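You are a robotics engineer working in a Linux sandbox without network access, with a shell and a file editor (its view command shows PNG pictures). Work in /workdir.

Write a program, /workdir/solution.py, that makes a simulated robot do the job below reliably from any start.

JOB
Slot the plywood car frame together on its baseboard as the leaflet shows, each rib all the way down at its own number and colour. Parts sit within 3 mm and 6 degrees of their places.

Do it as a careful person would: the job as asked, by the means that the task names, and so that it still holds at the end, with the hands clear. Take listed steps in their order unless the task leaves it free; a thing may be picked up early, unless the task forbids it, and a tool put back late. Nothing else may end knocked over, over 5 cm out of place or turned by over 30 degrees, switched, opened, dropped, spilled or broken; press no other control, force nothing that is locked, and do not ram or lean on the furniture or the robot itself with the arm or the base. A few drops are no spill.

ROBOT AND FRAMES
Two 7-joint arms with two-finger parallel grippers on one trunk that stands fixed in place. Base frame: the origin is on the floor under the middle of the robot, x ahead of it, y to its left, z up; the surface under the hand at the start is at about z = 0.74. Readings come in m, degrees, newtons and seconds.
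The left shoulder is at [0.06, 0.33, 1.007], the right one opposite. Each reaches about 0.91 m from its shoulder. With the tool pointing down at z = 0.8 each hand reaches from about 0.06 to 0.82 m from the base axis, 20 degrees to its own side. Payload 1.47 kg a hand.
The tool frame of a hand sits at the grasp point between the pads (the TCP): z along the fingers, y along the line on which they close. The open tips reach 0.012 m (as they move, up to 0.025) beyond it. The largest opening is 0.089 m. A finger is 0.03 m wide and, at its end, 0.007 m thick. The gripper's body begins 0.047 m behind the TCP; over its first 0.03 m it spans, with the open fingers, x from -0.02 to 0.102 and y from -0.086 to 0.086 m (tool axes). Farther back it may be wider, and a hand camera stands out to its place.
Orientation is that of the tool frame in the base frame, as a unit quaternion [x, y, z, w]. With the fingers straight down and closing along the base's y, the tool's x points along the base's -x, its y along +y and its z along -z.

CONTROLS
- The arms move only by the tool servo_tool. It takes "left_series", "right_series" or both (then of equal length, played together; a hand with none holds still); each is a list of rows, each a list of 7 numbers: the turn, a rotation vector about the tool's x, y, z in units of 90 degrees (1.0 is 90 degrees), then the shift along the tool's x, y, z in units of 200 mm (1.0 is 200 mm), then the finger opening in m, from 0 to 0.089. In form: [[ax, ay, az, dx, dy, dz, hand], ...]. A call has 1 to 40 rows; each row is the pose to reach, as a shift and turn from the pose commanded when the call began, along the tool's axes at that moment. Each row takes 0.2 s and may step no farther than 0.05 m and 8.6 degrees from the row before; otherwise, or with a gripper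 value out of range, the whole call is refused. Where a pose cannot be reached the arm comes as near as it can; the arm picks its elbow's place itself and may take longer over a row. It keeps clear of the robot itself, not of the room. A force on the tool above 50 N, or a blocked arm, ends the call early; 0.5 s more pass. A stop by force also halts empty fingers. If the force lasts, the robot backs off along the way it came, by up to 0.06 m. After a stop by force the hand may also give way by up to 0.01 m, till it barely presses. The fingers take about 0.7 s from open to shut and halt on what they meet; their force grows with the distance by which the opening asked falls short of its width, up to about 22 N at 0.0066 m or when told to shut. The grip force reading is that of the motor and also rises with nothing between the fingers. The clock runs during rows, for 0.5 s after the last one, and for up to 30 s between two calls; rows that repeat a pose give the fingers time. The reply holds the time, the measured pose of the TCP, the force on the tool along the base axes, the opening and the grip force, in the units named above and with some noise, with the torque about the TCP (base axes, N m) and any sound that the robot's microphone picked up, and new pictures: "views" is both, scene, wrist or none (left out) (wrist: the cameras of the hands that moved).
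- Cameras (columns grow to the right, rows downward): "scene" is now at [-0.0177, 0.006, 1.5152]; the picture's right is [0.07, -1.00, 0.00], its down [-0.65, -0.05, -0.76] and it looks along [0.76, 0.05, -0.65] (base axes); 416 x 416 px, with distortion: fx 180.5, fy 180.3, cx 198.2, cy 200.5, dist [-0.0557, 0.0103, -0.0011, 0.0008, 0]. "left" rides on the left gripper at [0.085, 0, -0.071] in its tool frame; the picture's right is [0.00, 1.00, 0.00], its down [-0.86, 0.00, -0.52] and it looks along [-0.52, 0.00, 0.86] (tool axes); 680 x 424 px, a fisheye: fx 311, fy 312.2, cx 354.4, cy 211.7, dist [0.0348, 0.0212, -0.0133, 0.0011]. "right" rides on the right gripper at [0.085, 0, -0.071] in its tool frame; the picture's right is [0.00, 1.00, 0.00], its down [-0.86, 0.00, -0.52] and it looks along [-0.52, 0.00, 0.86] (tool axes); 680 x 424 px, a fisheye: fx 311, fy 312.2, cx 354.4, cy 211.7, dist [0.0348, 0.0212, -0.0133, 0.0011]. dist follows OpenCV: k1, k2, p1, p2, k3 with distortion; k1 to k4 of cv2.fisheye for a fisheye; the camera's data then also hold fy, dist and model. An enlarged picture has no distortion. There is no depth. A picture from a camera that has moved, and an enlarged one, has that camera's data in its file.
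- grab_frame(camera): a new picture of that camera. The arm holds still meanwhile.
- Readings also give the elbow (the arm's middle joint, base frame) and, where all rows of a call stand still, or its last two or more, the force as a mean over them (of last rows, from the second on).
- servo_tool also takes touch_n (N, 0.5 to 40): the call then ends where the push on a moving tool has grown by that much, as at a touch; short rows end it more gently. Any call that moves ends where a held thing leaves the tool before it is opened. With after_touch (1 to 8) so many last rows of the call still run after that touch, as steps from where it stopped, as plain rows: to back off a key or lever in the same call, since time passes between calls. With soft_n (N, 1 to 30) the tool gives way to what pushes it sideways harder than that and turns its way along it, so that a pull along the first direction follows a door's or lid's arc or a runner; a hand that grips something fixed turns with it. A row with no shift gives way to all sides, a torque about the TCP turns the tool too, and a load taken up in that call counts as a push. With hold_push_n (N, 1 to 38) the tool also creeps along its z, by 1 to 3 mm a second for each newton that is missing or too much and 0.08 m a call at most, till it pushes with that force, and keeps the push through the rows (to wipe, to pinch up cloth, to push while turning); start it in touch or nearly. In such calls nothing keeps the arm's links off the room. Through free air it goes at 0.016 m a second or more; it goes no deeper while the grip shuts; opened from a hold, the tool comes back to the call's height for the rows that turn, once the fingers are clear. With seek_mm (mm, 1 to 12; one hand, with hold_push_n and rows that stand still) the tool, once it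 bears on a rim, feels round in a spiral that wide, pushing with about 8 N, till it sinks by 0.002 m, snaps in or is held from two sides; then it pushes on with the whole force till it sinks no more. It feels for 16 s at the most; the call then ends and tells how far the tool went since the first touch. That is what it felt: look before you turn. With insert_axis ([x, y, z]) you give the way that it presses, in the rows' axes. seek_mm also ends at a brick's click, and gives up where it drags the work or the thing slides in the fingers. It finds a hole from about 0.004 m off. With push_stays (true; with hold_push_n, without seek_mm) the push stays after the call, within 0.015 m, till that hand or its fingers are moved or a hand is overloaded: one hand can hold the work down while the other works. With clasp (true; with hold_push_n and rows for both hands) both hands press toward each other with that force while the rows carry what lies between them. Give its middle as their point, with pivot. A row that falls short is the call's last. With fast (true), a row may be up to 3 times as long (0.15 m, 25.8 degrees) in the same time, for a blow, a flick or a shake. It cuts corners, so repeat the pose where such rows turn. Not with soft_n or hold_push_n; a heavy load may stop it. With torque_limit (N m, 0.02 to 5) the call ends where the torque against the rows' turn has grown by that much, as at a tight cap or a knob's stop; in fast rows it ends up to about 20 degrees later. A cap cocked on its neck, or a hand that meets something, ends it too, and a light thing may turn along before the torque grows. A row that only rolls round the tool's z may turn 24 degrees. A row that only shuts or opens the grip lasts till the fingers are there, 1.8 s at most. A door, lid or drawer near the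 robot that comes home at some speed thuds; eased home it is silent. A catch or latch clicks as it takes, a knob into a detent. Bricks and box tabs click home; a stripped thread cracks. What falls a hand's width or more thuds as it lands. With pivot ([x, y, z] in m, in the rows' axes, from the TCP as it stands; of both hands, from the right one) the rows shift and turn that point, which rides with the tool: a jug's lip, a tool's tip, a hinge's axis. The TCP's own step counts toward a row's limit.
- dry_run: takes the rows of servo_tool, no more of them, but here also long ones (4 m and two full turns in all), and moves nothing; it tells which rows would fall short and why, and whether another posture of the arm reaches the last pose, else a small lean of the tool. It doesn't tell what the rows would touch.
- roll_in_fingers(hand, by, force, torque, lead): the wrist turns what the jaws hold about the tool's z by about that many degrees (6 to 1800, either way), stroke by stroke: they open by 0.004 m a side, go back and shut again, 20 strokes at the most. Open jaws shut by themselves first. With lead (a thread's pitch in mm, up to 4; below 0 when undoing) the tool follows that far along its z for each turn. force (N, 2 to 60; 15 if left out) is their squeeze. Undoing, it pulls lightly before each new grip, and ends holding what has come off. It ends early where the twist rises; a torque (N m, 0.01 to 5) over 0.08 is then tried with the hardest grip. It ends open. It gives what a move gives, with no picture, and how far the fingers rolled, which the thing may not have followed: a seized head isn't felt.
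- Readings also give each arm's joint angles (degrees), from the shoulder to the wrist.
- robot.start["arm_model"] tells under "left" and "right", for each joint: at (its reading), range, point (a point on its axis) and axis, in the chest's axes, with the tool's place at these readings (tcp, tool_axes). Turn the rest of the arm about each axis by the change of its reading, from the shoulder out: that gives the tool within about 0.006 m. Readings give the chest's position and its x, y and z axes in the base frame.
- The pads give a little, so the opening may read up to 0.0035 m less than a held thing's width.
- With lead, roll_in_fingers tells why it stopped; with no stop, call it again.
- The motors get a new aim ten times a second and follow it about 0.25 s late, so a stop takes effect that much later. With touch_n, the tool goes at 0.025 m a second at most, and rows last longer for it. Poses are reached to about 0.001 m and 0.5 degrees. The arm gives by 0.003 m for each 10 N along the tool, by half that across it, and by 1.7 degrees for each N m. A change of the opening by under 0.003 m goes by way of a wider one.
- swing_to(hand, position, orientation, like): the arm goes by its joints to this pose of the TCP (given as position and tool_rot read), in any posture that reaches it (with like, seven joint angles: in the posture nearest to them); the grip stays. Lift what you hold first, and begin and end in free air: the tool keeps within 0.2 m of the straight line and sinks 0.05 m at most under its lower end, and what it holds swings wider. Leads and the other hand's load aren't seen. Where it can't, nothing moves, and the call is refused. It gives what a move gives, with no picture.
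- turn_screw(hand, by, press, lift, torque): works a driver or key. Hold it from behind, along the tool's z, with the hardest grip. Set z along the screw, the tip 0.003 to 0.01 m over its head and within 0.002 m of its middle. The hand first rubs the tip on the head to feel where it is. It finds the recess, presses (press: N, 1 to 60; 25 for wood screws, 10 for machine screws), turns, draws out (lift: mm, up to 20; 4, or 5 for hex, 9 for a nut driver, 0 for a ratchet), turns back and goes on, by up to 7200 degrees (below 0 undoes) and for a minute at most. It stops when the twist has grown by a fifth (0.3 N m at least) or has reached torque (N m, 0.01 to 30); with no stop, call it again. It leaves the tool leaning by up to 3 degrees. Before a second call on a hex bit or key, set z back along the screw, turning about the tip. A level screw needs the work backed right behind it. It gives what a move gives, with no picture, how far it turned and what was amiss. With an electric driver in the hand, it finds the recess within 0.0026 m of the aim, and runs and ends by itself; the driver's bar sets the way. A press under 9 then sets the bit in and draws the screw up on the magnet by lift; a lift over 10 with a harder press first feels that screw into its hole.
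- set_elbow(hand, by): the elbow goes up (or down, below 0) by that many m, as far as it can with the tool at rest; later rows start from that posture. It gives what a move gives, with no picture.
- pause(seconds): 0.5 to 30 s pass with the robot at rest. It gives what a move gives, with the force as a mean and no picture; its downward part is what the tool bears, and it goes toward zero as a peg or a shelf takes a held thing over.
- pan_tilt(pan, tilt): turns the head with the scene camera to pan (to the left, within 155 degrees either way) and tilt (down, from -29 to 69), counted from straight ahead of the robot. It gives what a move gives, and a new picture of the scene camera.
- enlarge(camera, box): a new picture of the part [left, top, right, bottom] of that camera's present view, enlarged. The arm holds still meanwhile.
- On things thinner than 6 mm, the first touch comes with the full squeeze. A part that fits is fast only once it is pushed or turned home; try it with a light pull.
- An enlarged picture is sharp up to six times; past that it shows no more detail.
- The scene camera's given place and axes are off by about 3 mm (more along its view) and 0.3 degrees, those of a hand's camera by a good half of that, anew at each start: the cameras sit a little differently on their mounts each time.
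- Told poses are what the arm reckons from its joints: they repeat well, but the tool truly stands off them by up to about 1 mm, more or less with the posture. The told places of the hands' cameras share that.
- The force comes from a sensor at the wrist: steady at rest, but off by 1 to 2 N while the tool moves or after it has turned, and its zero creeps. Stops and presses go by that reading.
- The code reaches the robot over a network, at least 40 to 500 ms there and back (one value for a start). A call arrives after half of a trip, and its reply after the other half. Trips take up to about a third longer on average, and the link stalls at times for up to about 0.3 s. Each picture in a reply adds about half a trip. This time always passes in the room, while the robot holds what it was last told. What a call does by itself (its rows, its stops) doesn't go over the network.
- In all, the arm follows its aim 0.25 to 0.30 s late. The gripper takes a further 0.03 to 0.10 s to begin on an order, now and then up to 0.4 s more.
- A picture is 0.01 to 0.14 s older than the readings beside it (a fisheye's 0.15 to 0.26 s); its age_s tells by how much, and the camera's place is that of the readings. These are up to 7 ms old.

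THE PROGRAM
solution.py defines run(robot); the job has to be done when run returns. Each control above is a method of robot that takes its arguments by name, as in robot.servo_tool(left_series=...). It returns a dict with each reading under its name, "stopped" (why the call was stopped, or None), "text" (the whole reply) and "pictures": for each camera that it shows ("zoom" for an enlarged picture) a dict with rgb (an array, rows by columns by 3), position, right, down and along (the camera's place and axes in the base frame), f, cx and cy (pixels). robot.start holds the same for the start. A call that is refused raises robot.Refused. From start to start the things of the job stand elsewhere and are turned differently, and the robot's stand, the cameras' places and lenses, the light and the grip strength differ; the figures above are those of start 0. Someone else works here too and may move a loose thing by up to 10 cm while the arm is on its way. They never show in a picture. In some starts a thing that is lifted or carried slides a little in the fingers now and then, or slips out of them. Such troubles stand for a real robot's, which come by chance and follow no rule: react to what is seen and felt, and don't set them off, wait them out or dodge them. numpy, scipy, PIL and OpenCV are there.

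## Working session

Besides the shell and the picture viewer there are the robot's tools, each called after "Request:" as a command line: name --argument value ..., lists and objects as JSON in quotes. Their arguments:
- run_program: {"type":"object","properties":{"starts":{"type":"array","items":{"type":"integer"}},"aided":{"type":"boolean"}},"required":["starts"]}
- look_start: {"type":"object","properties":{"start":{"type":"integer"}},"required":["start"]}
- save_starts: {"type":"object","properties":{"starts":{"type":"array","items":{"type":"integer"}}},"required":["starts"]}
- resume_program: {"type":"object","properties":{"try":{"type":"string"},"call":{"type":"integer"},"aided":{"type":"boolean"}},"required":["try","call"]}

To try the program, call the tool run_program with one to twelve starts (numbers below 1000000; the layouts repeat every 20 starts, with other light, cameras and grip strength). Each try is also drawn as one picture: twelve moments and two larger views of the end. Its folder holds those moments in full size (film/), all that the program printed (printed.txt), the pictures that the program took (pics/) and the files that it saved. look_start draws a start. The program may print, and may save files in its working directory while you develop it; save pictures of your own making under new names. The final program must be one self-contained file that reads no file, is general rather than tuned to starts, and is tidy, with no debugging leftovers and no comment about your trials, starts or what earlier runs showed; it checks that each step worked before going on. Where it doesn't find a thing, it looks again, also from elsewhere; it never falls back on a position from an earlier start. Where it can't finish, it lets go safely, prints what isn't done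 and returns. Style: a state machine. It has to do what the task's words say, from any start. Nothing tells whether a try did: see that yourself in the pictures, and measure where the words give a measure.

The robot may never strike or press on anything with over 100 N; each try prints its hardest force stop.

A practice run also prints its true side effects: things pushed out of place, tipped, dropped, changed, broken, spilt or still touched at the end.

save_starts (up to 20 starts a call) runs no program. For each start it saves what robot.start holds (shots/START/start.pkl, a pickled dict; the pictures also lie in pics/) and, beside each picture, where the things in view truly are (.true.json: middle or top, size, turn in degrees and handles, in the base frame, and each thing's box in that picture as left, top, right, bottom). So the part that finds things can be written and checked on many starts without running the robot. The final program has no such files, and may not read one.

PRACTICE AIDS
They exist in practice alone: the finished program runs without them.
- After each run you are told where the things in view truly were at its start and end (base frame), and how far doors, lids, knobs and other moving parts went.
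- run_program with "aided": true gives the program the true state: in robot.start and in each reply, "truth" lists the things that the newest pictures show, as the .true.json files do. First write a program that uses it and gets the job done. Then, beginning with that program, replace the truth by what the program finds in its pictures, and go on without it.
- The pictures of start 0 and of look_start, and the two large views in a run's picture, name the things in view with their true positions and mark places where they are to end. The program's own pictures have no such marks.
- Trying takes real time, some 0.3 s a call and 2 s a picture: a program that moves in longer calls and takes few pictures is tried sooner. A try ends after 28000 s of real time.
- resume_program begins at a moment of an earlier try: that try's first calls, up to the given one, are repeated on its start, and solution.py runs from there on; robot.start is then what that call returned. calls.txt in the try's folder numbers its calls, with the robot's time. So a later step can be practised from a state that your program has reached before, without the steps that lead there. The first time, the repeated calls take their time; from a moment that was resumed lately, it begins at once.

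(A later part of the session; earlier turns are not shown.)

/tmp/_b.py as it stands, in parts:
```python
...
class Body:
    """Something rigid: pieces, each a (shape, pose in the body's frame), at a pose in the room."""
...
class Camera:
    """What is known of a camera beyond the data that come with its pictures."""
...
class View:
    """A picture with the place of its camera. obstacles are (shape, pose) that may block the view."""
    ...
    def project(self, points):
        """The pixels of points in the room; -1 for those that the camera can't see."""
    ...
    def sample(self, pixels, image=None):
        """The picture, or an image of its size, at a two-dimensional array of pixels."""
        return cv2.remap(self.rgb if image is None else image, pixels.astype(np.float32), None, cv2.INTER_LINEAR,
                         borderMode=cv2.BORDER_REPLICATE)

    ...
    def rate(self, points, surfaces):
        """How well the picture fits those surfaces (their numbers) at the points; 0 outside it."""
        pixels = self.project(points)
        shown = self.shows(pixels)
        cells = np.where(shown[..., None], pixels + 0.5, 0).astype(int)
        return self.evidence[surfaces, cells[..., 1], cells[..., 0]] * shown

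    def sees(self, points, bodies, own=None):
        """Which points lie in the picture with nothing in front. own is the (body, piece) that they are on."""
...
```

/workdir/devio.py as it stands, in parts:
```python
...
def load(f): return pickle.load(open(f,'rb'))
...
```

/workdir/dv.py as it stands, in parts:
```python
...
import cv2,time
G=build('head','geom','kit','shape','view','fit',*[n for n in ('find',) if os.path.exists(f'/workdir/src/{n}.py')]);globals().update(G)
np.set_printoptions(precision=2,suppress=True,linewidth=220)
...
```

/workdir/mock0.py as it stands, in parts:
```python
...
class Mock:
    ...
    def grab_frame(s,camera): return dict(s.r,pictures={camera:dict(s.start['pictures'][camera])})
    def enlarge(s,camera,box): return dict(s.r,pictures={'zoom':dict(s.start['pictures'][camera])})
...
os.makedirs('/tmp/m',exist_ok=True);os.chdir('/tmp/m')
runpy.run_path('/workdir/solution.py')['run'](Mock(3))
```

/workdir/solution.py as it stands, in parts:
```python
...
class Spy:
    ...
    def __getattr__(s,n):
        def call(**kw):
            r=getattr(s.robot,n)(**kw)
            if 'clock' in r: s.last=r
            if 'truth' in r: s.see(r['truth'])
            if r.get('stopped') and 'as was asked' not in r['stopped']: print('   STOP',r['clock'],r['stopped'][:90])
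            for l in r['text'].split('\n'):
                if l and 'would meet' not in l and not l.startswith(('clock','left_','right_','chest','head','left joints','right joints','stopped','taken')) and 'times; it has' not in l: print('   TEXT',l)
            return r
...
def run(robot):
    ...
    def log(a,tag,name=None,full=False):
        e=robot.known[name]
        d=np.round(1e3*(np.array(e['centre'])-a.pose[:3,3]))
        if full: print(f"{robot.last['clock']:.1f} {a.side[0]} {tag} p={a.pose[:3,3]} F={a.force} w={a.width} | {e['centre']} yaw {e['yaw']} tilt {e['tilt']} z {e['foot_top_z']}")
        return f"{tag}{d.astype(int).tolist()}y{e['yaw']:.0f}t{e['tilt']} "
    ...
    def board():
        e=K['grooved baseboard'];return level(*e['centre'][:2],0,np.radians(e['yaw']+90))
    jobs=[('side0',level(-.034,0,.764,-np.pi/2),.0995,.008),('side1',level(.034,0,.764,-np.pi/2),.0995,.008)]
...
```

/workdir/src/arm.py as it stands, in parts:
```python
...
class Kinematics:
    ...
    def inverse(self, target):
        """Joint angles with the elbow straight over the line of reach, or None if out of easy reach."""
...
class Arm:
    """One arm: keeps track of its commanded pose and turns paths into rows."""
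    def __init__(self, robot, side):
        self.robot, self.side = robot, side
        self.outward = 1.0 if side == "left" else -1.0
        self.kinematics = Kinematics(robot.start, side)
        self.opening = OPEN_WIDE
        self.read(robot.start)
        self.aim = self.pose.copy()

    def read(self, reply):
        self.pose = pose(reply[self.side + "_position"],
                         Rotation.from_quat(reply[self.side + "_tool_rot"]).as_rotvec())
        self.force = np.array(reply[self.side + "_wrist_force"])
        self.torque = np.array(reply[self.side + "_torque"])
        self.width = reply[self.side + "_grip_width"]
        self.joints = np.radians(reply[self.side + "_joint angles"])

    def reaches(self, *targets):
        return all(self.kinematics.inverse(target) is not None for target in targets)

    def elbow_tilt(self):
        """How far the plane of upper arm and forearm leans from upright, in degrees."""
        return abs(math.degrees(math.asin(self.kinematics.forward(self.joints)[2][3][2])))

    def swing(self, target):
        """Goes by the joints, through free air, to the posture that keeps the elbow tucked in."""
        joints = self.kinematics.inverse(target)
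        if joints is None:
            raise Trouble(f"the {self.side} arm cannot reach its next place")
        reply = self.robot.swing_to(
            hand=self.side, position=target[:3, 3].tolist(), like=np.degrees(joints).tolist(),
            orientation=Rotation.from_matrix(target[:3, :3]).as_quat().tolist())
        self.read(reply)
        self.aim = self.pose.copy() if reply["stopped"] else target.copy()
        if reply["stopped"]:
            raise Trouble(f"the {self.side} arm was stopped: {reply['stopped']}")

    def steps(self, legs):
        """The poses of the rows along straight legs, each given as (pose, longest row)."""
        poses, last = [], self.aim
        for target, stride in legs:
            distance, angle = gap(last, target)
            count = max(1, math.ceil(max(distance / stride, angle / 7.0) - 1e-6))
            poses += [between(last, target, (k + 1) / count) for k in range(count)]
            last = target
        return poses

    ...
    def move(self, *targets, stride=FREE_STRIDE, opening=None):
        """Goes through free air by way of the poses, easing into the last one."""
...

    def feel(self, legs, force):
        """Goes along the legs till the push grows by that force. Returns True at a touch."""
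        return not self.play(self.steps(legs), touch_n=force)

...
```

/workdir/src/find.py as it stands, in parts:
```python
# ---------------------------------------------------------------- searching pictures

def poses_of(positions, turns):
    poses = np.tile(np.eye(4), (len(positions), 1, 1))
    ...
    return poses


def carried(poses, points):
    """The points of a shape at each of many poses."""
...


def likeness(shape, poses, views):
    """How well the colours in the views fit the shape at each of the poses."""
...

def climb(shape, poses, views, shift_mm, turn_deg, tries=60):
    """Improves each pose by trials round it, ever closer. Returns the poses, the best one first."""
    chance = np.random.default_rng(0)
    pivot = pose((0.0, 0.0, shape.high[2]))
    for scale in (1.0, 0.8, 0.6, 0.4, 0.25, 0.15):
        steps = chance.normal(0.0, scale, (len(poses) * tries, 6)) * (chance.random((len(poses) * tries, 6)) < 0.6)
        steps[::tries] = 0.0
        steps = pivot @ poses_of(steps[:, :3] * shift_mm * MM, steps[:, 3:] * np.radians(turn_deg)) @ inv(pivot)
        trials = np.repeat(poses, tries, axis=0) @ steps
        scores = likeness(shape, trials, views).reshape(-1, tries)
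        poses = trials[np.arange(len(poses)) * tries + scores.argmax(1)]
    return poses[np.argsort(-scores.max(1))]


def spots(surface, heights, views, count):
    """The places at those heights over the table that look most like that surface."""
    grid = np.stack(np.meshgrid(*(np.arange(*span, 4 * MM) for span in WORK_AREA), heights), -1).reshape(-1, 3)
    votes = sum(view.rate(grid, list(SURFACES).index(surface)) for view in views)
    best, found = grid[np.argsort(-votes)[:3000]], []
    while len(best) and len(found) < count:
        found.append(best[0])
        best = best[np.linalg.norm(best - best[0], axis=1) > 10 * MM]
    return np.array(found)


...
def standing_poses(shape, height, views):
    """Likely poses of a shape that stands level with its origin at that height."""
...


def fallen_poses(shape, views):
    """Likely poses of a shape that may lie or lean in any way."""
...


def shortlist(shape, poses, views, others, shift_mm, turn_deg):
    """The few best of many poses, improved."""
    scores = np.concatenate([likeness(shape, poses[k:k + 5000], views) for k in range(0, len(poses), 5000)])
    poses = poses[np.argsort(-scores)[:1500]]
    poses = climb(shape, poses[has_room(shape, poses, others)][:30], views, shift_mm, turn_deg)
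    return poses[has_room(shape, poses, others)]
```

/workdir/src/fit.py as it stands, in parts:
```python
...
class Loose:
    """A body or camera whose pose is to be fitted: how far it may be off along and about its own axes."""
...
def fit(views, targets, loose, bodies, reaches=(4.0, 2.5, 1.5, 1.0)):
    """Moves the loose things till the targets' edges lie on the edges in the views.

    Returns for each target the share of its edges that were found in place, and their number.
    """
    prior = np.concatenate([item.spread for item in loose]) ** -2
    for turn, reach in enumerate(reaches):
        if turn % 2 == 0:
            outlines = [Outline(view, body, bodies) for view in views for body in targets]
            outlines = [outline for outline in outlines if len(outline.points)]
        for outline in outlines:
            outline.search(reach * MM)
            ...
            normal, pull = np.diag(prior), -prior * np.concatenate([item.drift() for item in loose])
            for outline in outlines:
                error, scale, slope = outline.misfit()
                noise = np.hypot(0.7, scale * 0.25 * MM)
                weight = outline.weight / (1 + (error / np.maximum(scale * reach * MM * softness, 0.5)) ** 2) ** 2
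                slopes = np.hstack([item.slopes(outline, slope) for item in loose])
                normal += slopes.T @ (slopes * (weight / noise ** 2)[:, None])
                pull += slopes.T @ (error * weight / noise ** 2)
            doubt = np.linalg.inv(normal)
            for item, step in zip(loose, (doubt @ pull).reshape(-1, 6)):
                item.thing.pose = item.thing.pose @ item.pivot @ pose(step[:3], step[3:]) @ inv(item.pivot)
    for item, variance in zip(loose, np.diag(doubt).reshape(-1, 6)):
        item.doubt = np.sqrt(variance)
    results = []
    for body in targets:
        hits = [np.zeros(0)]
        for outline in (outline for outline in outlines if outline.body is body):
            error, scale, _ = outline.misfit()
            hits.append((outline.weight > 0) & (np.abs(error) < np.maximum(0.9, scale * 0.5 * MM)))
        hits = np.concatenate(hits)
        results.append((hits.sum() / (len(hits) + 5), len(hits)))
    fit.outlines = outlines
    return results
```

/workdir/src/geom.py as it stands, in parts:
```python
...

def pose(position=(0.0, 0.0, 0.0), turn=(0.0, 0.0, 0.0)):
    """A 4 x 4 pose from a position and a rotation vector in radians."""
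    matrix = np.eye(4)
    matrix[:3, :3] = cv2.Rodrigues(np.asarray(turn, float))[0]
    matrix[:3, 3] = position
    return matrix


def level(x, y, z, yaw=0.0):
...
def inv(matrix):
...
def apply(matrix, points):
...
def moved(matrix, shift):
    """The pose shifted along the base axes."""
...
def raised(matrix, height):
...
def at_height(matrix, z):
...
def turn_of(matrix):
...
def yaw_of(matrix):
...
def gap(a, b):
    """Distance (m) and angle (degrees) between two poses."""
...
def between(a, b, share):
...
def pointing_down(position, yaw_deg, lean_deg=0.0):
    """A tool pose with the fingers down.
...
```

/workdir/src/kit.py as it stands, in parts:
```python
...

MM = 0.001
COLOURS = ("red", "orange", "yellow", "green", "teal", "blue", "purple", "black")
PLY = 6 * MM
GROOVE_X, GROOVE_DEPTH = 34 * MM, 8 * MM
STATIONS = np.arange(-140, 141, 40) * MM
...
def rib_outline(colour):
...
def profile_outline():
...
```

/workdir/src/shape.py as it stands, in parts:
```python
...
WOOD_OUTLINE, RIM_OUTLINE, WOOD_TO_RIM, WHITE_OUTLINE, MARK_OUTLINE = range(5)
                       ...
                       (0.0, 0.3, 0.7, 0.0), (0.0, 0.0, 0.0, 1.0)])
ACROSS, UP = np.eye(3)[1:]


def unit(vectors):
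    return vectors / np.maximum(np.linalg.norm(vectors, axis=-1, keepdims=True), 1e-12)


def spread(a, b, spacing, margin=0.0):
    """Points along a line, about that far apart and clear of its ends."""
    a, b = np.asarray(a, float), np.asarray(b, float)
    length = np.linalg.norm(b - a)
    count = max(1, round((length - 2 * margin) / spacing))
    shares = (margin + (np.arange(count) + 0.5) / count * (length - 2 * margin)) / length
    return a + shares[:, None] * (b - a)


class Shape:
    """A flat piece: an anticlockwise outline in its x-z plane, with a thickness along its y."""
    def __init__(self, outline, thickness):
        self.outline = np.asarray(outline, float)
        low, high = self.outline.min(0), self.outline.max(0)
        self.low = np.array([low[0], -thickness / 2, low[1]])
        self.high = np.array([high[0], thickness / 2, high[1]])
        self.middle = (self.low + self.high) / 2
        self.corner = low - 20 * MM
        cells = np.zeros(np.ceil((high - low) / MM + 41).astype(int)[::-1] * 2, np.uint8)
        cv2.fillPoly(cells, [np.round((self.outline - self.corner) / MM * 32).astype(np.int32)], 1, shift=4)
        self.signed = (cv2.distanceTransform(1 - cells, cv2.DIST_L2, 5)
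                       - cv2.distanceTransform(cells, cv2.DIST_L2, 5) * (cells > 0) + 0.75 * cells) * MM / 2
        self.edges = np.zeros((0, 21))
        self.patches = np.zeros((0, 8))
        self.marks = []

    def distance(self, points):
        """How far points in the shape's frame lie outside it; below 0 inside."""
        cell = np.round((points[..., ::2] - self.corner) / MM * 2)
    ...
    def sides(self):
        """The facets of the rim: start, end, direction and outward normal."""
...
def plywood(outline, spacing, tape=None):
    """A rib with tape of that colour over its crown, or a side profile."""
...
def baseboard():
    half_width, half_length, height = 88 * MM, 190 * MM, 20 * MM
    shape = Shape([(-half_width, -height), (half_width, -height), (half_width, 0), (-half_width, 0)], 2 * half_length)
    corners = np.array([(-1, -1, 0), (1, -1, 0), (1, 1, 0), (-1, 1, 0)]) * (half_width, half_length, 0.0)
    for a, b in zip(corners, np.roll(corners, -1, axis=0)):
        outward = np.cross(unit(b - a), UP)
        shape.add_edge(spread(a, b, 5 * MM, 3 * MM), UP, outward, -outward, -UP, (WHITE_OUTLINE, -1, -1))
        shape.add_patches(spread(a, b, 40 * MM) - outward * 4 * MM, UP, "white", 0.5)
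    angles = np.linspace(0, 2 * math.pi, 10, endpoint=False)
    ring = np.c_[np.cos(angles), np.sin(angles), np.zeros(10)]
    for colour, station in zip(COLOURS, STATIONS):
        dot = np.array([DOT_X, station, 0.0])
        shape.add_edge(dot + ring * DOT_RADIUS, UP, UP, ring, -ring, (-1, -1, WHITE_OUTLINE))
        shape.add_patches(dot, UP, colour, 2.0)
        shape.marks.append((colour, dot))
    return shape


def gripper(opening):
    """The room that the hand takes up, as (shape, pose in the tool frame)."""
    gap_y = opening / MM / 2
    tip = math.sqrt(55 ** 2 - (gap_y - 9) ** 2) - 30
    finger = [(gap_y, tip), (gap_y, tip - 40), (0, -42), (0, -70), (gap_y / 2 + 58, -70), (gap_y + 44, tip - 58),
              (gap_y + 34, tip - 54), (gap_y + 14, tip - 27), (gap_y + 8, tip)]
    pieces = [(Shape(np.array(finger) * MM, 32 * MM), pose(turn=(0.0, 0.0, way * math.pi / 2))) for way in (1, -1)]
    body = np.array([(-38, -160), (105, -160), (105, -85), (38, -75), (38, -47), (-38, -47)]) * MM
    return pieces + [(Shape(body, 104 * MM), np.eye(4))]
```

```bash
cd /workdir; python - <<'E'
s=open('src/shape.py').read()
s=s.replace("(WHITE_OUTLINE, -1, -1))\n        shape.add_patches","(WHITE_OUTLINE, -1, WHITE_OUTLINE))\n        shape.add_patches")
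s=s.replace('''        self.marks = []
''','''        self.marks = []
        rim = np.vstack([spread(a, b, 4 * MM) for a, b, _, _ in self.sides()])
        self.skin = np.vstack([rim + ACROSS * thickness / 2, rim - ACROSS * thickness / 2])
''')
a=s.index('def gripper')
s=s[:a]+'''@lru_cache
def gripper(opening_mm):
    """The room that the hand takes up, as (shape, pose in the tool frame)."""
    pad = opening_mm / 2
    tip = math.sqrt(55 ** 2 - (pad - 9) ** 2) - 30
    finger = [(pad, tip), (pad, tip - 40), (0, -42), (0, -70), (pad / 2 + 58, -70), (pad + 44, tip - 58),
              (pad + 30, tip - 57), (pad + 14, tip - 27), (pad + 8, tip)]
    pieces = [(Shape(np.array(finger) * MM, 32 * MM), pose(turn=UP * way * math.pi / 2)) for way in (1, -1)]
    body = [(-45, -320), (45, -320), (45, -160), (105, -160), (105, -85), (38, -75), (38, -47), (-38, -47), (-45, -160)]
    return pieces + [(Shape(np.array(body) * MM, 104 * MM), np.eye(4))]
'''
open('src/shape.py','w').write(s)

s=open('src/find.py').read()
a=s.index('def climb');b=s.index('def spots')
s=s[:a]+'''def climb(shape, poses, views, shift_mm, turn_deg, tries=60):
    """Improves each pose by trials round it, ever closer. Returns the poses, the best one first."""
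    chance = np.random.default_rng(0)
    pivot = pose(UP * shape.high[2])
    rows, best = np.arange(len(poses)) * tries, np.zeros((len(poses), 6))
    for scale in (1.2, 1.0, 0.7, 0.5, 0.3, 0.2):
        steps = chance.normal(0.0, scale, (len(poses) * tries, 6)) * (chance.random((len(poses) * tries, 6)) < 0.6)
        steps[rows] = 0.0
        steps += np.repeat(best, tries, axis=0)
        trials = (np.repeat(poses, tries, axis=0) @ pivot
                  @ poses_of(steps[:, :3] * shift_mm * MM, steps[:, 3:] * np.radians(turn_deg)) @ inv(pivot))
        scores = likeness(shape, trials, views) - 0.002 * (steps ** 2).sum(1)
        winners = rows + scores.reshape(-1, tries).argmax(1)
        best = steps[winners]
    return trials[winners[np.argsort(-scores[winners])]]


'''+s[b:]
a=s.index('def shortlist')
s=s[:a]+'''def settle(body, views, bodies, shift_mm, turn_deg):
    """Corrects a body's pose by up to a few times those amounts. Returns how well it then fits the views."""
    loose = Loose(body, shift_mm, turn_deg, UP * body.shape.high[2])
    body.pose = climb(body.shape, body.pose[None], views, shift_mm, turn_deg, tries=200)[0]
    return fit(views, [body], [loose], bodies)[0] * marks_show(body, views, bodies)


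def marks_show(body, views, bodies):
    """Whether the body's own colours are there, on the patches that count most."""
    patches = body.shape.patches[body.shape.patches[:, 7] == body.shape.patches[:, 7].max()]
    points, normals = apply(body.pose, patches[:, :3]), patches[:, 3:6] @ body.pose[:3, :3].T
    rates = []
    for view in views:
        seen = view.sees(points, bodies, (body, 0)) & ((unit(view.pose[:3, 3] - points) * normals).sum(1) > 0.4)
        rates += view.rate(points[seen], patches[seen, 6].astype(int)).tolist()
    return not rates or np.percentile(rates, 75) > FAINTEST_MARK


def find(body, poses, views, bodies, shift_mm, turn_deg):
    """Puts the body at the best of many poses, if that fits the views well. Returns whether it did."""
    shape, before = body.shape, body.pose
    others = [other for other in bodies if other is not body]
    scores = np.concatenate([likeness(shape, poses[k:k + 5000], views) for k in range(0, len(poses), 5000)])
    poses = poses[np.argsort(-scores)[:2000]]
    poses = unlike(shape, poses[has_room(shape, poses, others)], 40)
    results = []
    for place in unlike(shape, climb(shape, poses, views, shift_mm, turn_deg), 6) if len(poses) else ():
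        body.pose = place
        share = settle(body, views, others + [body], np.multiply(shift_mm, 0.5) + 0.5, np.multiply(turn_deg, 0.5) + 0.1)
        if share > GOOD_FIT and has_room(shape, body.pose[None], others)[0]:
            results.append((share * likeness(shape, body.pose[None], views)[0], body.pose))
    body.pose = max(results, key=lambda result: result[0])[1] if results else before
    return bool(results)


def unlike(shape, poses, count):
    """The first so many poses that differ clearly from all before them."""
    ends = carried(poses, np.array([shape.low, shape.high]))
    left, kept = np.arange(len(poses)), []
    while len(left) and len(kept) < count:
        kept.append(left[0])
        left = left[np.linalg.norm(ends[left] - ends[left[0]], axis=2).max(1) > 12 * MM]
    return poses[kept]
'''
open('src/find.py','w').write(s)

s=open('src/fit.py').read()
s=s.replace("Returns for each target the share of its edges that were found in place, and their number.","Returns for each target the share of its edges that were found in place.")
s=s.replace("results.append((hits.sum() / (len(hits) + 5), len(hits)))","results.append(hits.sum() / (len(hits) + 5))")
s=s.replace('''            doubt = np.linalg.inv(normal)
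            for item, step in zip(loose, (doubt @ pull).reshape(-1, 6)):''','''            for item, step in zip(loose, np.linalg.solve(normal, pull).reshape(-1, 6)):''')
s=s.replace('''    for item, variance in zip(loose, np.diag(doubt).reshape(-1, 6)):
        item.doubt = np.sqrt(variance)
''','')
open('src/fit.py','w').write(s)

s=open('src/arm.py').read()
s=s.replace('''    def elbow_tilt(self):''','''    def within_reach(self, target):
        """The pose, drawn toward the shoulder as far as it takes to reach it."""
        way = unit((self.shoulder - target[:3, 3]) * (1.0, 1.0, 0.0))
        for distance in np.arange(0.0, 0.3, 0.015):
            if self.reaches(moved(target, way * distance)):
                return moved(target, way * distance)
        raise Trouble(f"the {self.side} arm cannot reach its next place")

    def room(self, tool=None, opening=None):
        """The shapes and poses that the hand takes up, as it is or at that pose and opening."""
        tool, opening = (self.pose, self.width) if tool is None else (tool, opening)
        return [(shape, tool @ place) for shape, place in gripper(round(max(opening, 0.0) / MM))]

    def elbow_tilt(self):''')
s=s.replace('''        self.opening = OPEN_WIDE
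''','''        self.shoulder = self.kinematics.points[1]
        self.camera = Camera(robot.start["pictures"][side])
        self.opening = OPEN_WIDE
''')
s=s.replace('''        joints = self.kinematics.inverse(target)
        if joints is None:
            raise Trouble(f"the {self.side} arm cannot reach its next place")
''','''        target = self.within_reach(target)
        joints = self.kinematics.inverse(target)
''')
s=s.replace('''    def feel(self''','''    def travel(self, target, opening=None):
        """Takes the empty hand up, over everything, and down to the pose."""
        up = at_height(self.aim, max(self.aim[2, 3], LOOK_HEIGHT))
        if gap(up, target)[1] > 50 or self.elbow_tilt() > 6:
            if self.aim[2, 3] < SWING_HEIGHT - 5 * MM:
                self.move(up, self.within_reach(at_height(up, SWING_HEIGHT)))
            self.swing(at_height(target, SWING_HEIGHT))
            up = self.aim
        self.move(up, at_height(target, max(target[2, 3], LOOK_HEIGHT)), target, opening=opening)

    def feel(self''')
s=s.replace('''            distance, angle = gap(last, target)
            count = max(1, math.ceil(max(distance / stride, angle / 7.0) - 1e-6))
            poses += [between(last, target, (k + 1) / count) for k in range(count)]
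            last = target
        return poses''','''            distance, angle = gap(last, target)
            count = math.ceil(max(distance / stride, angle / 7.0) - 1e-6)
            poses += [between(last, target, (k + 1) / count) for k in range(count)]
            last = target
        return poses or [last]''')
open('src/arm.py','w').write(s)
s=open('src/shape.py').read()
u=s[s.index('def unit'):s.index('def spread')];s=s.replace(u,'').replace('ACROSS, UP = np.eye(3)[1:]\n','')
open('src/shape.py','w').write(s)
s=open('src/geom.py').read().replace('def pose(position','''ALONG, ACROSS, UP = np.eye(3)


'''+u+'def pose(position',1)
open('src/geom.py','w').write(s)
s=open('src/kit.py').read().replace('MM = 0.001\n','')
open('src/kit.py','w').write(s)
E
cat > src/head.py <<'E'
"""Slots the plywood car frame together: both side profiles, then the ribs from front to rear.

The program knows the kit (outlines, colours, seats) and finds the baseboard and every part in its
pictures. A state machine takes one part at a time: locate, grasp, lift, carry, align, insert,
release, verify. A part that is not where it was expected is searched for and taken again.

Lengths are in metres unless a name says otherwise. A part's frame has its origin in the middle of
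its foot, x along it, y through its thickness and z up.
"""
import copy
import math
from functools import cached_property, lru_cache

import cv2
import numpy as np
from scipy.spatial.transform import Rotation

MM = 0.001
TABLE_TOP = 0.74
MAT_TOP = TABLE_TOP + 12 * MM
BOARD_TOP = MAT_TOP + 20 * MM
WORK_AREA = ((0.25, 0.9), (-0.65, 0.7))

CARRY_HEIGHT = BOARD_TOP + 0.11  # of a carried part's foot
LOOK_HEIGHT = BOARD_TOP + 0.145  # of the tool, with the fingertips over everything
SWING_HEIGHT = BOARD_TOP + 0.2
HOVER = 14 * MM  # of a held part over the mouth of its slots
FREE_STRIDE, CARRY_STRIDE, LIFT_STRIDE, FEEL_STRIDE, PUSH_STRIDE = 45 * MM, 35 * MM, 12 * MM, 5 * MM, 2.5 * MM
OPEN_WIDE, OPEN_TO_GRASP, OPEN_TO_RELEASE = 89 * MM, 15 * MM, 18 * MM
LEAST_ELBOW_BEND = math.radians(30)
LIGHT_TOUCH = 4.0  # newtons
PUSHES = (6.0, 9.0, 12.0, 12.0)  # newtons, for one try after another at seating a part
MOST_TRIES = 10  # for each part

GRAZING = 0.06
FAINTEST_EDGE = 0.04
FAINTEST_MARK = 0.1
GOOD_FIT = 0.45


class Trouble(Exception):
    """A step did not work; the state machine may try again."""


class Stuck(Exception):
    """The job cannot be finished."""
E
cat > src/job.py <<'E'
# ---------------------------------------------------------------- the job

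class Part(Body):
    """A profile or rib. seat is its pose on the baseboard, entry the height over that where it meets its slots."""

    def __init__(self, name, shape, seat, entry, two_way):
        super().__init__(shape)
        self.name, self.seat, self.entry = name, seat, entry
        self.turns = [np.eye(4)] + [level(0.0, 0.0, 0.0, math.pi)] * two_way

    def ways_round(self, board):
        """The poses that put the part where it is, the one nearest to its seat's bearing first."""
        return sorted((self.pose @ turn for turn in self.turns), key=lambda place: gap(place, board.pose @ self.seat)[1])

    def is_seated(self, board):
        distance, angle = gap(self.ways_round(board)[0], board.pose @ self.seat)
        return distance < 2.2 * MM and angle < 5.0

    def lowest(self, place):
        return apply(place, self.shape.skin)[:, 2].min()


def kit_parts():
    """The parts in the leaflet's order."""
    profile = plywood(profile_outline(), 5 * MM)
    parts = [Part(f"{name} side profile", profile, level(x, 0.0, -GROOVE_DEPTH, -math.pi / 2), GROOVE_DEPTH, False)
             for name, x in (("first", -GROOVE_X), ("second", GROOVE_X))]
    for colour, station in zip(COLOURS, STATIONS):
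        mouth = max(z for x, z in profile.outline if abs(x + station) < PLY)
        parts.append(Part(f"{colour} rib", plywood(rib_outline(colour), 3 * MM, colour), level(0.0, station, 0.0),
                          mouth - GROOVE_DEPTH, True))
    return parts


class Job:
    """The state machine. Each state is a method that returns the next state."""

    def __init__(self, robot):
        self.robot = robot
        self.arms = [Arm(robot, "left"), Arm(robot, "right")]
        self.head = robot.start["pictures"]["scene"]
        self.head_camera = Camera(self.head)
        self.board = Body(baseboard())
        self.todo = kit_parts()
        self.arm = self.arms[0]
        self.grip = None  # the tool's pose in the part's frame
        self.holding = False
        self.taken_from = None
        self.tries = self.pushes = 0

    def run(self):
        state = self.survey
        while state is not None:
            try:
                state = state()
            except (Trouble, self.robot.Refused) as trouble:
                print(f"Trouble: {trouble}.")
                state = self.recover
            except Stuck as reason:
                self.give_up(reason)
                state = None

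    # ------------------------------------------------------------ states

    def survey(self):
        """Finds the baseboard, checks the cameras' mounts against it, and finds the parts."""
        pictures = self.robot.start["pictures"]
        views = [View(pictures[arm.side], arm.camera) for arm in self.arms] + [View(self.head, self.head_camera)]
        if not self.find_board(views) and not self.find_board(self.look_everywhere()):
            raise Stuck("the baseboard was not found")
        for arm in self.arms:
            self.park(arm)
        views = []
        for arm in self.arms:
            views += self.calibrate(arm)
        for part in self.todo:
            find(part, standing_poses(part.shape, MAT_TOP, views), views, self.bodies, (6, 2, 0), (0, 0, 2))
        first, second = self.todo[:2]
        if first.pose is not None and second.pose is not None and apply(inv(self.board.pose), first.pose[:3, 3])[1] < 0:
            first.pose, second.pose = second.pose, first.pose
        view = self.look_from_head(0.45)
        fit([view], self.bodies, [Loose(view.camera, (3, 3, 4), 0.3)], self.bodies, (10, 8, 6, 4, 3, 2))
        self.head_camera = view.camera
        return self.locate

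    def locate(self):
        """Measures the next part from beside it and from over it."""
        part = self.part
        self.count_try()
        if part.pose is None:
            return self.search
        self.plan_grasp()
        over = part.pose @ raised(self.grip, 0.06)
        over = at_height(over, max(over[2, 3], LOOK_HEIGHT))
        views = []
        for place in (self.beside(over), self.arm.within_reach(over)):
            self.arm.travel(place, OPEN_TO_GRASP)
            views.append(self.look(self.arm))
        expected = part.pose
        if settle(part, views, self.bodies, (3, 3, 1.5), (3, 0.7, 1.5)) < GOOD_FIT:
            part.pose = expected
            return self.search
        return self.verify if part.is_seated(self.board) else self.grasp

    def search(self):
        """Looks for a part that was moved or has fallen: first where it last was, then everywhere."""
        part = self.part
        for look in ([self.look_round] if part.pose is not None else []) + [self.look_everywhere]:
            views = look()
            poses = [standing_poses(part.shape, MAT_TOP, views), fallen_poses(part.shape, views)]
            if find(part, np.vstack(poses), views, self.bodies, (5, 4, 4), (6, 6, 6)):
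                return self.locate
        raise Stuck(f"the {part.name} was not found")

    def grasp(self):
        part = self.part
        arm = self.arm
        if self.plan_grasp() is not arm:
            return self.locate
        if arm.feel([(part.pose @ raised(self.grip, 0.04), FEEL_STRIDE), (part.pose @ self.grip, FEEL_STRIDE)],
                    LIGHT_TOUCH) and gap(arm.pose, part.pose @ self.grip)[0] > 5 * MM:
            raise Trouble(f"the hand met something on its way to the {part.name}")
        arm.grip(0.0)
        if abs(arm.width - PLY) > 2.5 * MM:
            raise Trouble(f"the fingers did not close on the {part.name}")
        self.holding, self.taken_from, self.pushes = True, arm.aim.copy(), 0
        self.grip = flush(inv(part.pose) @ arm.pose)
        return self.lift

    def lift(self):
        """Draws the part out, lifts it straight up, and checks how it hangs."""
        part, arm = self.part, self.arm
        out = arm.aim @ inv(self.grip) @ raised(self.grip, 14 * MM)
        arm.move(out, self.carrying(out), stride=LIFT_STRIDE)
        self.measure_held([self.look(arm)])
        return self.carry

    def carry(self):
        self.arm.move(self.carrying(self.arm.aim), self.carrying(self.seated_tool()), stride=CARRY_STRIDE)
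        return self.align

    def align(self):
        """Measures the held part against the frame and brings it over its slots."""
        part, arm = self.part, self.arm
        for _ in range(4):
            self.check_held()
            views = [self.look(arm), self.look_from_head()]
            if not self.measure_board(views):
                return self.follow_board
            self.measure_held(views)
            hover = raised(self.seated_tool(), part.entry + HOVER)
            distance, angle = gap(arm.pose, hover)
            arm.move(at_height(hover, max(hover[2, 3], arm.aim[2, 3])), hover, stride=LIFT_STRIDE)
            if distance < 6 * MM and angle < 1.5:
                return self.insert
        raise Trouble(f"the {part.name} did not come to rest over its slots")

    def follow_board(self):
        """Finds the baseboard anew, with the part held high."""
        arm = self.arm
        self.count_try()
        views = [self.look_from_head(0.45)]
        high = self.carrying(arm.aim)
        for place in (high, self.beside(high)):
            arm.move(place, stride=CARRY_STRIDE)
            views.append(self.look(arm))
        if not self.find_board(views):
            views += [self.look(other) for other in self.arms if other is not arm]
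            if not self.find_board(views):
                raise Stuck("the baseboard was not found again")
        for other in self.arms:
            if other is not arm:
                self.park(other)
        return self.carry

    def insert(self):
        """Pushes the part down till it bears on something; if that is too early, draws it out again."""
        part, arm = self.part, self.arm
        home, hover = self.seated_tool(), arm.aim
        arm.feel([(raised(home, -6 * MM), PUSH_STRIDE)], PUSHES[self.pushes])
        self.check_held()
        self.pushes += 1
        short = arm.pose[2, 3] - home[2, 3]
        if short < 4 * MM or (self.pushes > 1 and short < part.entry - 15 * MM):
            return self.release
        arm.move(hover, stride=LIFT_STRIDE)
        if self.pushes == len(PUSHES):
            raise Stuck(f"the {part.name} does not go into its slots")
        return self.align

    def release(self):
        self.let_go()
        self.part.pose = self.board.pose @ self.part.seat
        return self.verify

    def verify(self):
        """Looks whether the part is all the way down in its place."""
        part, arm = self.part, self.arm
        arm.travel(self.beside(at_height(arm.aim, max(arm.aim[2, 3], LOOK_HEIGHT))))
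        views = [self.look(arm), self.look_from_head()]
        if not self.measure_board(views) or settle(part, views, self.bodies, (2, 2, 3), (2, 1.5, 1)) < GOOD_FIT:
            self.count_try()
            return self.search
        if not part.is_seated(self.board):
            return self.locate
        print(f"The {part.name} is in its place.")
        self.board.pieces.append((part.shape, part.seat))
        self.todo.pop(0)
        self.tries = 0
        return self.locate if self.todo else self.finish

    def recover(self):
        """After a step that failed: goes on with a part that is still held, or looks for it."""
        self.count_try()
        arm = self.arm
        if self.board.pose is None or not self.todo:
            return self.survey if self.todo else self.finish
        arm.grip(arm.opening)
        if self.holding and arm.width > PLY / 2:
            return self.carry
        if self.holding:
            self.holding = False
            self.part.pose = at_height(arm.pose @ inv(self.grip), MAT_TOP)
        self.let_go()
        return self.search

    def finish(self):
        for arm in self.arms:
            self.park(arm)
        print("The frame is complete.")

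    def give_up(self, reason):
        """Puts a held part back where it came from, takes the hands away and tells what is left."""
        try:
            if self.holding:
                self.arm.move(self.carrying(self.arm.aim), self.carrying(self.taken_from), stride=CARRY_STRIDE)
                self.arm.feel([(self.taken_from, FEEL_STRIDE)], LIGHT_TOUCH)
                self.let_go()
            for arm in self.arms if self.board.pose is not None else ():
                self.park(arm)
        except (Trouble, self.robot.Refused) as trouble:
            print(f"Trouble: {trouble}.")
        print(f"Not finished, because {reason}. Not in place: {', '.join(part.name for part in self.todo) or 'nothing'}.")

    # ------------------------------------------------------------ bookkeeping

    @property
    def part(self):
        return self.todo[0]

    @property
    def bodies(self):
        return [body for body in [self.board] + self.todo if body.pose is not None]

    def count_try(self):
        self.tries += 1
        if self.tries > MOST_TRIES:
            raise Stuck("too many tries have failed")

    def check_held(self):
        if self.arm.width < PLY / 2:
            raise Trouble(f"the {self.part.name} has slipped out of the fingers")

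    # ------------------------------------------------------------ looking

    def look(self, arm):
        picture = self.robot.grab_frame(camera=arm.side)["pictures"][arm.side]
        return View(picture, arm.camera, self.arms[0].room() + self.arms[1].room())

    def look_from_head(self, reach=0.27):
        """An enlarged picture from the head that shows that much all round the baseboard's middle."""
        whole, middle = View(self.head, self.head_camera), self.board.pose[:3, 3] + UP * 0.04
        half = reach * self.head["f"] / np.linalg.norm(middle - whole.pose[:3, 3])
        u, v = np.clip(whole.project(middle[None])[0], half, np.array(whole.rgb.shape[1::-1]) - half)
        box = [int(side) for side in (u - half, v - half, u + half, v + half)]
        picture = self.robot.enlarge(camera="scene", box=box)["pictures"]["zoom"]
        return View(picture, copy.copy(self.head_camera), self.arms[0].room() + self.arms[1].room())

    def look_from(self, arm, x, y, yaw_deg):
        arm.travel(arm.within_reach(pointing_down((x, y, SWING_HEIGHT), yaw_deg)))
        return self.look(arm)

    def look_round(self):
        """Pictures from round the place where the part last was."""
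        x, y = self.part.pose[:2, 3]
        arm = self.take_turn(self.arms_by_side(y)[0])
        return [self.look_from(arm, x + dx, y + dy, yaw)
                for dx, dy, yaw in ((-0.02, 0.07, 0), (-0.02, -0.07, 0), (0.0, -0.05, 180), (0.0, 0.05, 180))]

    def look_everywhere(self):
        """Pictures of the whole table, from each hand in turn."""
        x, y = (0.5, 0.0) if self.board.pose is None else self.board.pose[:2, 3]
        views = []
        for arm in self.arms:
            self.take_turn(arm)
            views += [self.look_from(arm, x + dx, y + dy * arm.outward, yaw)
                      for dx, dy, yaw in ((-0.05, 0.3, 0), (-0.05, 0.08, 0), (0.03, 0.12, 180), (0.03, 0.36, 180))]
        return views

    def calibrate(self, arm):
        """Fits a hand camera's mount and white to the baseboard, seen from three sides. Returns the views."""
        x, y = self.board.pose[:2, 3]
        views = [self.look_from(arm, x + dx, y + dy * arm.outward, yaw) for dx, dy, yaw in
                 ((0.03, 0.3, 180), (0.03, 0.1, 180), (0.04, 0.04, 90 * arm.outward), (0.0, 0.16, 0))]
        self.park(arm)
        loose = [Loose(self.board, (10, 10, 0.5), (0.05, 0.05, 2)), Loose(arm.camera, (1.8, 1.8, 2.8), 0.2)]
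        if fit(views, [self.board], loose, [self.board], (8, 6, 4, 2.5, 1.5, 1.0))[0] < GOOD_FIT:
            raise Trouble("the baseboard is not where it was")
        points = apply(self.board.pose, [(x, station, 0.0) for x in (-0.055, 0.0, 0.06) for station in STATIONS])
        arm.camera.white = np.median(np.vstack([view.sample(view.project(points)[None])[0][view.sees(points, [])]
                                                for view in views]), axis=0)
        return views

    def find_board(self, views):
        return find(self.board, standing_poses(self.board.shape, BOARD_TOP, views), views, [], (5, 5, 0), (0, 0, 2))

    def measure_board(self, views):
        """Corrects the baseboard's pose from a hand's view, and with it the place of the head's."""
        if self.holding:
            self.part.pose = self.arm.pose @ inv(self.grip)
        expected = self.board.pose
        if settle(self.board, views[:1], self.bodies, (2.5, 2.5, 0.4), (0.03, 0.03, 0.7)) < GOOD_FIT:
            self.board.pose = expected
            return False
        self.board.pose = level(*self.board.pose[:3, 3], yaw_of(self.board.pose))
        fit(views[1:], [self.board], [Loose(views[1].camera, 2, 0.15)], self.bodies)
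        return True

    def measure_held(self, views):
        """Corrects the grip from pictures of the held part."""
        part, arm = self.part, self.arm
        self.check_held()
        part.pose = arm.pose @ inv(self.grip)
        if settle(part, views, self.bodies, (1.2, 0.6, 4), (0.1, 0.8, 0.1)) < GOOD_FIT:
            if settle(part, views, self.bodies, (6, 0.6, 8), (0.1, 6, 0.1)) < GOOD_FIT:
                raise Trouble(f"the {part.name} is not in the fingers as expected")
        self.grip = inv(part.pose) @ arm.pose

    # ------------------------------------------------------------ moving

    def arms_by_side(self, y):
        return self.arms if y > self.board.pose[1, 3] else self.arms[::-1]

    def take_turn(self, arm):
        """Gives the work to that arm, with the other out of its way."""
        if arm is not self.arm:
            self.park(self.arm)
            self.arm = arm
        return arm

    def park(self, arm):
        x, y = (0.5, 0.0) if self.board.pose is None else self.board.pose[:2, 3]
        yaw = 180 * (arm.aim[0, 0] < 0)
        arm.travel(arm.within_reach(pointing_down((max(x - 0.02, 0.5), y + 0.35 * arm.outward, SWING_HEIGHT), yaw)))

    def beside(self, tool):
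        """A pose from which the camera sees the face of a part that lies under that tool pose."""
        way = unit(tool[:3, 1] * (1.0, 1.0, 0.0))
        return self.arm.within_reach(moved(tool, way * math.copysign(0.07, way @ (self.arm.shoulder - tool[:3, 3]))))

    def carrying(self, tool, grip=None):
        """The tool pose, raised or lowered so that the held part passes over everything."""
        return raised(tool, CARRY_HEIGHT - self.part.lowest(tool @ inv(self.grip if grip is None else grip)))

    def seated_tool(self):
        return self.board.pose @ self.part.seat @ self.grip

    def let_go(self):
        arm = self.arm
        arm.grip(max(arm.opening, OPEN_TO_RELEASE))
        self.holding = False
        if arm.aim[2, 3] < LOOK_HEIGHT:
            arm.move(at_height(arm.aim, max(arm.aim[2, 3] + 0.04, LOOK_HEIGHT)), stride=CARRY_STRIDE)

    def has_room(self, tool, opening):
        """Whether the hand at that pose keeps clear of all but the part in work."""
        points = np.vstack([apply(body.pose @ place, shape.skin) for body in self.bodies if body is not self.part
                            for shape, place in body.pieces])
        return all(shape.distance(apply(inv(place), points)).min() > 2 * MM
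                   for shape, place in self.arm.room(tool, opening))

    def plan_grasp(self):
        """Chooses the arm and the grip on the part's crown: as upright and as deep as there is room for."""
        part = self.part
        seat, height = self.board.pose @ part.seat, part.shape.high[2]
        for place in part.ways_round(self.board):
            for arm in self.arms_by_side(place[1, 3]):
                away = 0 if seat[:3, 0] @ (seat[:3, 3] - arm.shoulder) > 0 else 180
                for lean in range(0, 56, 5):
                    grips = (pointing_down(UP * (height + rise * MM), away, lean) for rise in range(-5, 15))
                    grip = next((grip for grip in grips if self.has_room(place @ grip, OPEN_TO_GRASP)
                                 and self.has_room(seat @ grip, OPEN_TO_RELEASE)), None)
                    if grip is not None and arm.reaches(*(tool for end in (place @ grip, seat @ grip)
                                                          for tool in (end, self.carrying(end, grip)))):
                        part.pose, self.grip = place, grip
                        return self.take_turn(arm)
        raise Stuck(f"no hand can get at the {part.name}")


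def flush(grip):
    """The nearest grip in which the part lies flat and midway between the pads."""
    result = pose(turn=np.cross(grip[:3, 1], ACROSS) * np.sign(grip[1, 1])) @ grip
    result[:3, 3] = grip[:3, 3] * (1.0, 0.0, 1.0)
    return result


def run(robot):
    Job(robot).run()
E
cat > src/spy.py <<'E'
# ==== dev only
import pickle,time
class Spy:
    def __init__(s,robot):
        s.robot=robot;s.start=robot.start;s.last=robot.start;s.Refused=robot.Refused;s.known={};s.log=[];s.n=0
        s.see(robot.start.get('truth',[]))
    def see(s,truth):
        pr=[e for e in truth if 'side' in e['name']]
        if len(pr)==2: s.known['prof']=pr
        elif pr and 'prof' in s.known:
            k=int(np.argmin([np.linalg.norm(np.array(pr[0]['centre'])-e['centre']) for e in s.known['prof']]));s.known['prof']=list(s.known['prof']);s.known['prof'][k]=pr[0]
        for e in truth: s.known[e['name'].replace(' taped','')]=e
    def __getattr__(s,n):
        def call(**kw):
            s.n+=1
            r=getattr(s.robot,n)(**kw);s.log.append((n,kw,r))
            if 'clock' in r: s.last=r
            if 'truth' in r: s.see(r['truth'])
            if r.get('stopped') and 'as was asked' not in r['stopped']: print('   STOP',s.n,r['clock'],r['stopped'][:90])
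            if 'fell short' in r['text'] or 'would meet' in r['text']: print('   SHORT',s.n,[l for l in r['text'].split('\n') if 'short' in l or 'would meet' in l][0][:120])
            return r
        return call
def f1(a): return '['+' '.join('%.1f'%x for x in a)+']'
def off(spy,b):
    if b.pose is None: return 'None'
    n=getattr(b,'name','grooved baseboard');c=apply(b.pose,b.shape.middle)
    e=min(spy.known['prof'],key=lambda e:np.linalg.norm(c-e['centre'])) if 'profile' in n and 'prof' in spy.known else spy.known.get(n)
    if e is None: return f1(c*1e3)
    y=(math.degrees(yaw_of(b.pose))-e.get('yaw',0)+(45 if n[0:3]=='gro' else 90))%(90 if n[0:3]=='gro' else 180)-(45 if n[0:3]=='gro' else 90)
    return f1([*(c-e['centre'])*1e3,y,math.degrees(math.acos(min(1,b.pose[2,2])))-e.get('tilt',0)])
_settle=settle;SHARES=[]
def settle(*a,**k):
    r=_settle(*a,**k);SHARES.append(r);return r
def run(robot):
    spy=Spy(robot);job=Job(spy);out=open('dev.txt','w');job.spy=spy
    def wrap(name):
        f=getattr(job,name)
        def g(*a):
            SHARES.clear();p=job.todo[0] if job.todo else None;r='EXC';n0=spy.n
            try:
                r=f(*a);return r
            finally:
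                a=job.arm;line=f"{n0}-{spy.n} {spy.last['clock']:.0f}s {name}>{getattr(r,'__name__',r)} {p.name.split()[0] if p else ''} {a.side[0]} sh{np.round(SHARES[-6:],2).tolist()}"
                if p and name in('locate','search','lift','align','verify'): line+=f' part{off(spy,p)}'
                if name in('survey','align','verify','follow_board'): line+=f' board{off(spy,job.board)}'
                if name=='survey': line+=''.join(f'\n   {q.name} {off(spy,q)}' for q in job.todo)+''.join(f'\n   cam {f1(c.pose[:3,3]*1e3)} {f1(np.degrees(turn_of(c.pose)))} {c.white}' for c in(job.arms[0].camera,job.arms[1].camera,job.head_camera))
                if name=='grasp' and job.grip is not None: line+=f' w={a.width} up={1e3*(job.grip[2,3]-p.shape.high[2]):.1f} lean={math.degrees(math.acos(min(1,-job.grip[2,2]))):.0f}'
                if name=='insert': line+=f' short={1e3*(a.pose[2,3]-job.seated_tool()[2,3]):.1f} F={a.force}'
                if name=='verify' and p.pose is not None: d=inv(job.board.pose@p.seat)@p.ways_round(job.board)[0];line+=f' seat{f1(d[:3,3]*1e3)}{f1(np.degrees(turn_of(d)))}'
                out.write(line+'\n');out.flush()
        g.__name__=name;setattr(job,name,g)
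    for name in STATES:
        if hasattr(job,name): wrap(name)
    if 'HOOK' in globals(): HOOK(job,spy)
    import builtins;pr=builtins.print
    globals()['print']=lambda *a:(out.write(' '.join(map(str,a))+'\n'),None if 'in its place' in str(a[0]) else pr(*a))
    try: job.run()
    finally:
        for _,_,r in spy.log:
            for p in r.get('pictures',{}).values(): p['rgb']=cv2.imencode('.png',p['rgb'],[cv2.IMWRITE_PNG_COMPRESSION,1])[1] if not getattr(robot,'replay',0) else 0
        if not getattr(robot,'replay',0): pickle.dump((robot.start,spy.log),open('log.pkl','wb'))
STATES='survey locate search grasp lift carry align follow_board insert release verify recover finish give_up stand_up hand_over'.split()
E
cat > mk.py <<'E'
import sys
names=['head','geom','arm','kit','shape','view','fit','find','job']
s='\n\n'.join(open(f'src/{n}.py').read() for n in names)
if 'final' in sys.argv: s=s.replace("    fit.outlines = outlines\n","")
else:
    for n in ['spy']+sys.argv[1:]: s+='\n\n'+open(f'src/{n}.py').read()
open('solution.py','w').write(s)
compile(s,'solution.py','exec');print(s.count('\n'),'lines')
E
python mk.py; cat > mock1.py <<'E'
import pickle,numpy as np,importlib.util,os
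os.chdir('/tmp')
sp=importlib.util.spec_from_file_location('s','/workdir/solution.py');m=importlib.util.module_from_spec(sp);sp.loader.exec_module(m)
st=pickle.load(open('/workdir/shots/4/start.pkl','rb'))
class R:
    start=st;replay=1
    class Refused(Exception):pass
j=m.Job(R);print([(p.name,round(p.entry,4)) for p in j.todo],j.arms[0].shoulder)
p=st['pictures'];vs=[m.View(p[a.side],a.camera) for a in j.arms]+[m.View(j.head,j.head_camera)]
print(j.find_board(vs),j.board.pose[:3,3])
import time
bx,by=.6,.155
for q,y in zip(j.todo,(.19,-.19,.29,-.335,-.245,.38,-.29,.245,-.38,.335)): q.pose=m.level(bx+.153,by+y,.752,-np.pi/2) if 'prof' in q.name else m.level(bx+.035,by+y,.752)
j.take_turn=lambda a:a
while j.todo:
    t=time.time();a=j.plan_grasp();q=j.todo.pop(0);j.board.pieces.append((q.shape,q.seat));print(q.name,a.side,round(1e3*(j.grip[2,3]-q.shape.high[2])),round(np.degrees(np.arccos(-j.grip[2,2]))),j.grip[0,0]>0,round(time.time()-t,2))
E
python mock1.py
```

```text
1300 lines
[('first side profile', 0.008), ('second side profile', 0.008), ('red rib', np.float64(0.0467)), ('orange rib', np.float64(0.057)), ('yellow rib', np.float64(0.0665)), ('green rib', np.float64(0.0875)), ('teal rib', np.float64(0.093)), ('blue rib', np.float64(0.089)), ('purple rib', np.float64(0.0745)), ('black rib', np.float64(0.063))] [0.0601 0.3302 1.0068]
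True [0.60031702 0.15618659 0.77015656]Traceback (most recent call last):
  File "/workdir/mock1.py", line 16, in <module>
    t=time.time();a=j.plan_grasp();q=j.todo.pop(0);j.board.pieces.append((q.shape,q.seat));print(q.name,a.side,round(1e3*(j.grip[2,3]-q.shape.high[2])),round(np.degrees(np.arccos(-j.grip[2,2]))),j.grip[0,0]>0,round(time.time()-t,2))
                    ~~~~~~~~~~~~^^
  File "/workdir/solution.py", line 1225, in plan_grasp
    raise Stuck(f"no hand can get at the {part.name}")
s.Stuck: no hand can get at the first side profile
```

```bash
cd /workdir; cat > mock2.py <<'E'
exec(open('/workdir/mock1.py').read().split('j=m.Job')[0]);j=m.Job(R)
for bx,by in((.6,.155),(.6,.055),(.6,-.045),(.55,.155),(.55,.005),(.55,-.045)):
  for a,y,yaw in((j.arms[0],.19,0),(j.arms[1],-.19,180)):
    s=f'{bx} {by} {a.side}: '
    for bend in (30,15):
      m.LEAST_ELBOW_BEND=np.radians(bend)
      for lean in(0,15,30,45):
        G=m.pointing_down((0,0,.096),yaw,lean)
        z=[z for z in np.arange(.752,.9,.004) if a.reaches(m.level(bx+.153,by+y,z,-np.pi/2)@G)]
        s+=f' {max(z) if z else 0:.3f}'
      s+=' |'
    print(s)
import json,glob
print(sorted({tuple(e['centre'][:2]) for f in glob.glob('/workdir/shots/*/pics/*true.json') for e in json.load(open(f))['things'] if e['name']=='blue taped rib'}))
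E
python mock2.py
```

```text
0.6 0.155 left:  0.860 0.852 0.832 0.784 | 0.864 0.856 0.840 0.804 |
0.6 0.155 right:  0.000 0.000 0.812 0.900 | 0.000 0.000 0.820 0.900 |
0.6 0.055 left:  0.844 0.868 0.888 0.900 | 0.848 0.872 0.892 0.900 |
0.6 0.055 right:  0.000 0.828 0.884 0.900 | 0.000 0.832 0.888 0.900 |
0.6 -0.045 left:  0.752 0.836 0.888 0.900 | 0.764 0.840 0.892 0.900 |
0.6 -0.045 right:  0.836 0.868 0.888 0.900 | 0.844 0.872 0.896 0.900 |
0.55 0.155 left:  0.900 0.900 0.900 0.900 | 0.900 0.900 0.900 0.900 |
0.55 0.155 right:  0.808 0.900 0.900 0.900 | 0.812 0.900 0.900 0.900 |
0.55 0.005 left:  0.900 0.900 0.900 0.900 | 0.900 0.900 0.900 0.900 |
0.55 0.005 right:  0.900 0.900 0.900 0.900 | 0.900 0.900 0.900 0.900 |
0.55 -0.045 left:  0.900 0.900 0.900 0.900 | 0.900 0.900 0.900 0.900 |
0.55 -0.045 right:  0.900 0.900 0.900 0.900 | 0.900 0.900 0.900 0.900 |
[(0.485, 0.3), (0.485, 0.4), (0.535, 0.3), (0.535, 0.35), (0.535, 0.4), (0.585, 0.2), (0.585, 0.25), (0.585, 0.3), (0.585, 0.4), (0.635, 0.25), (0.635, 0.3), (0.635, 0.35), (0.635, 0.4)]
```

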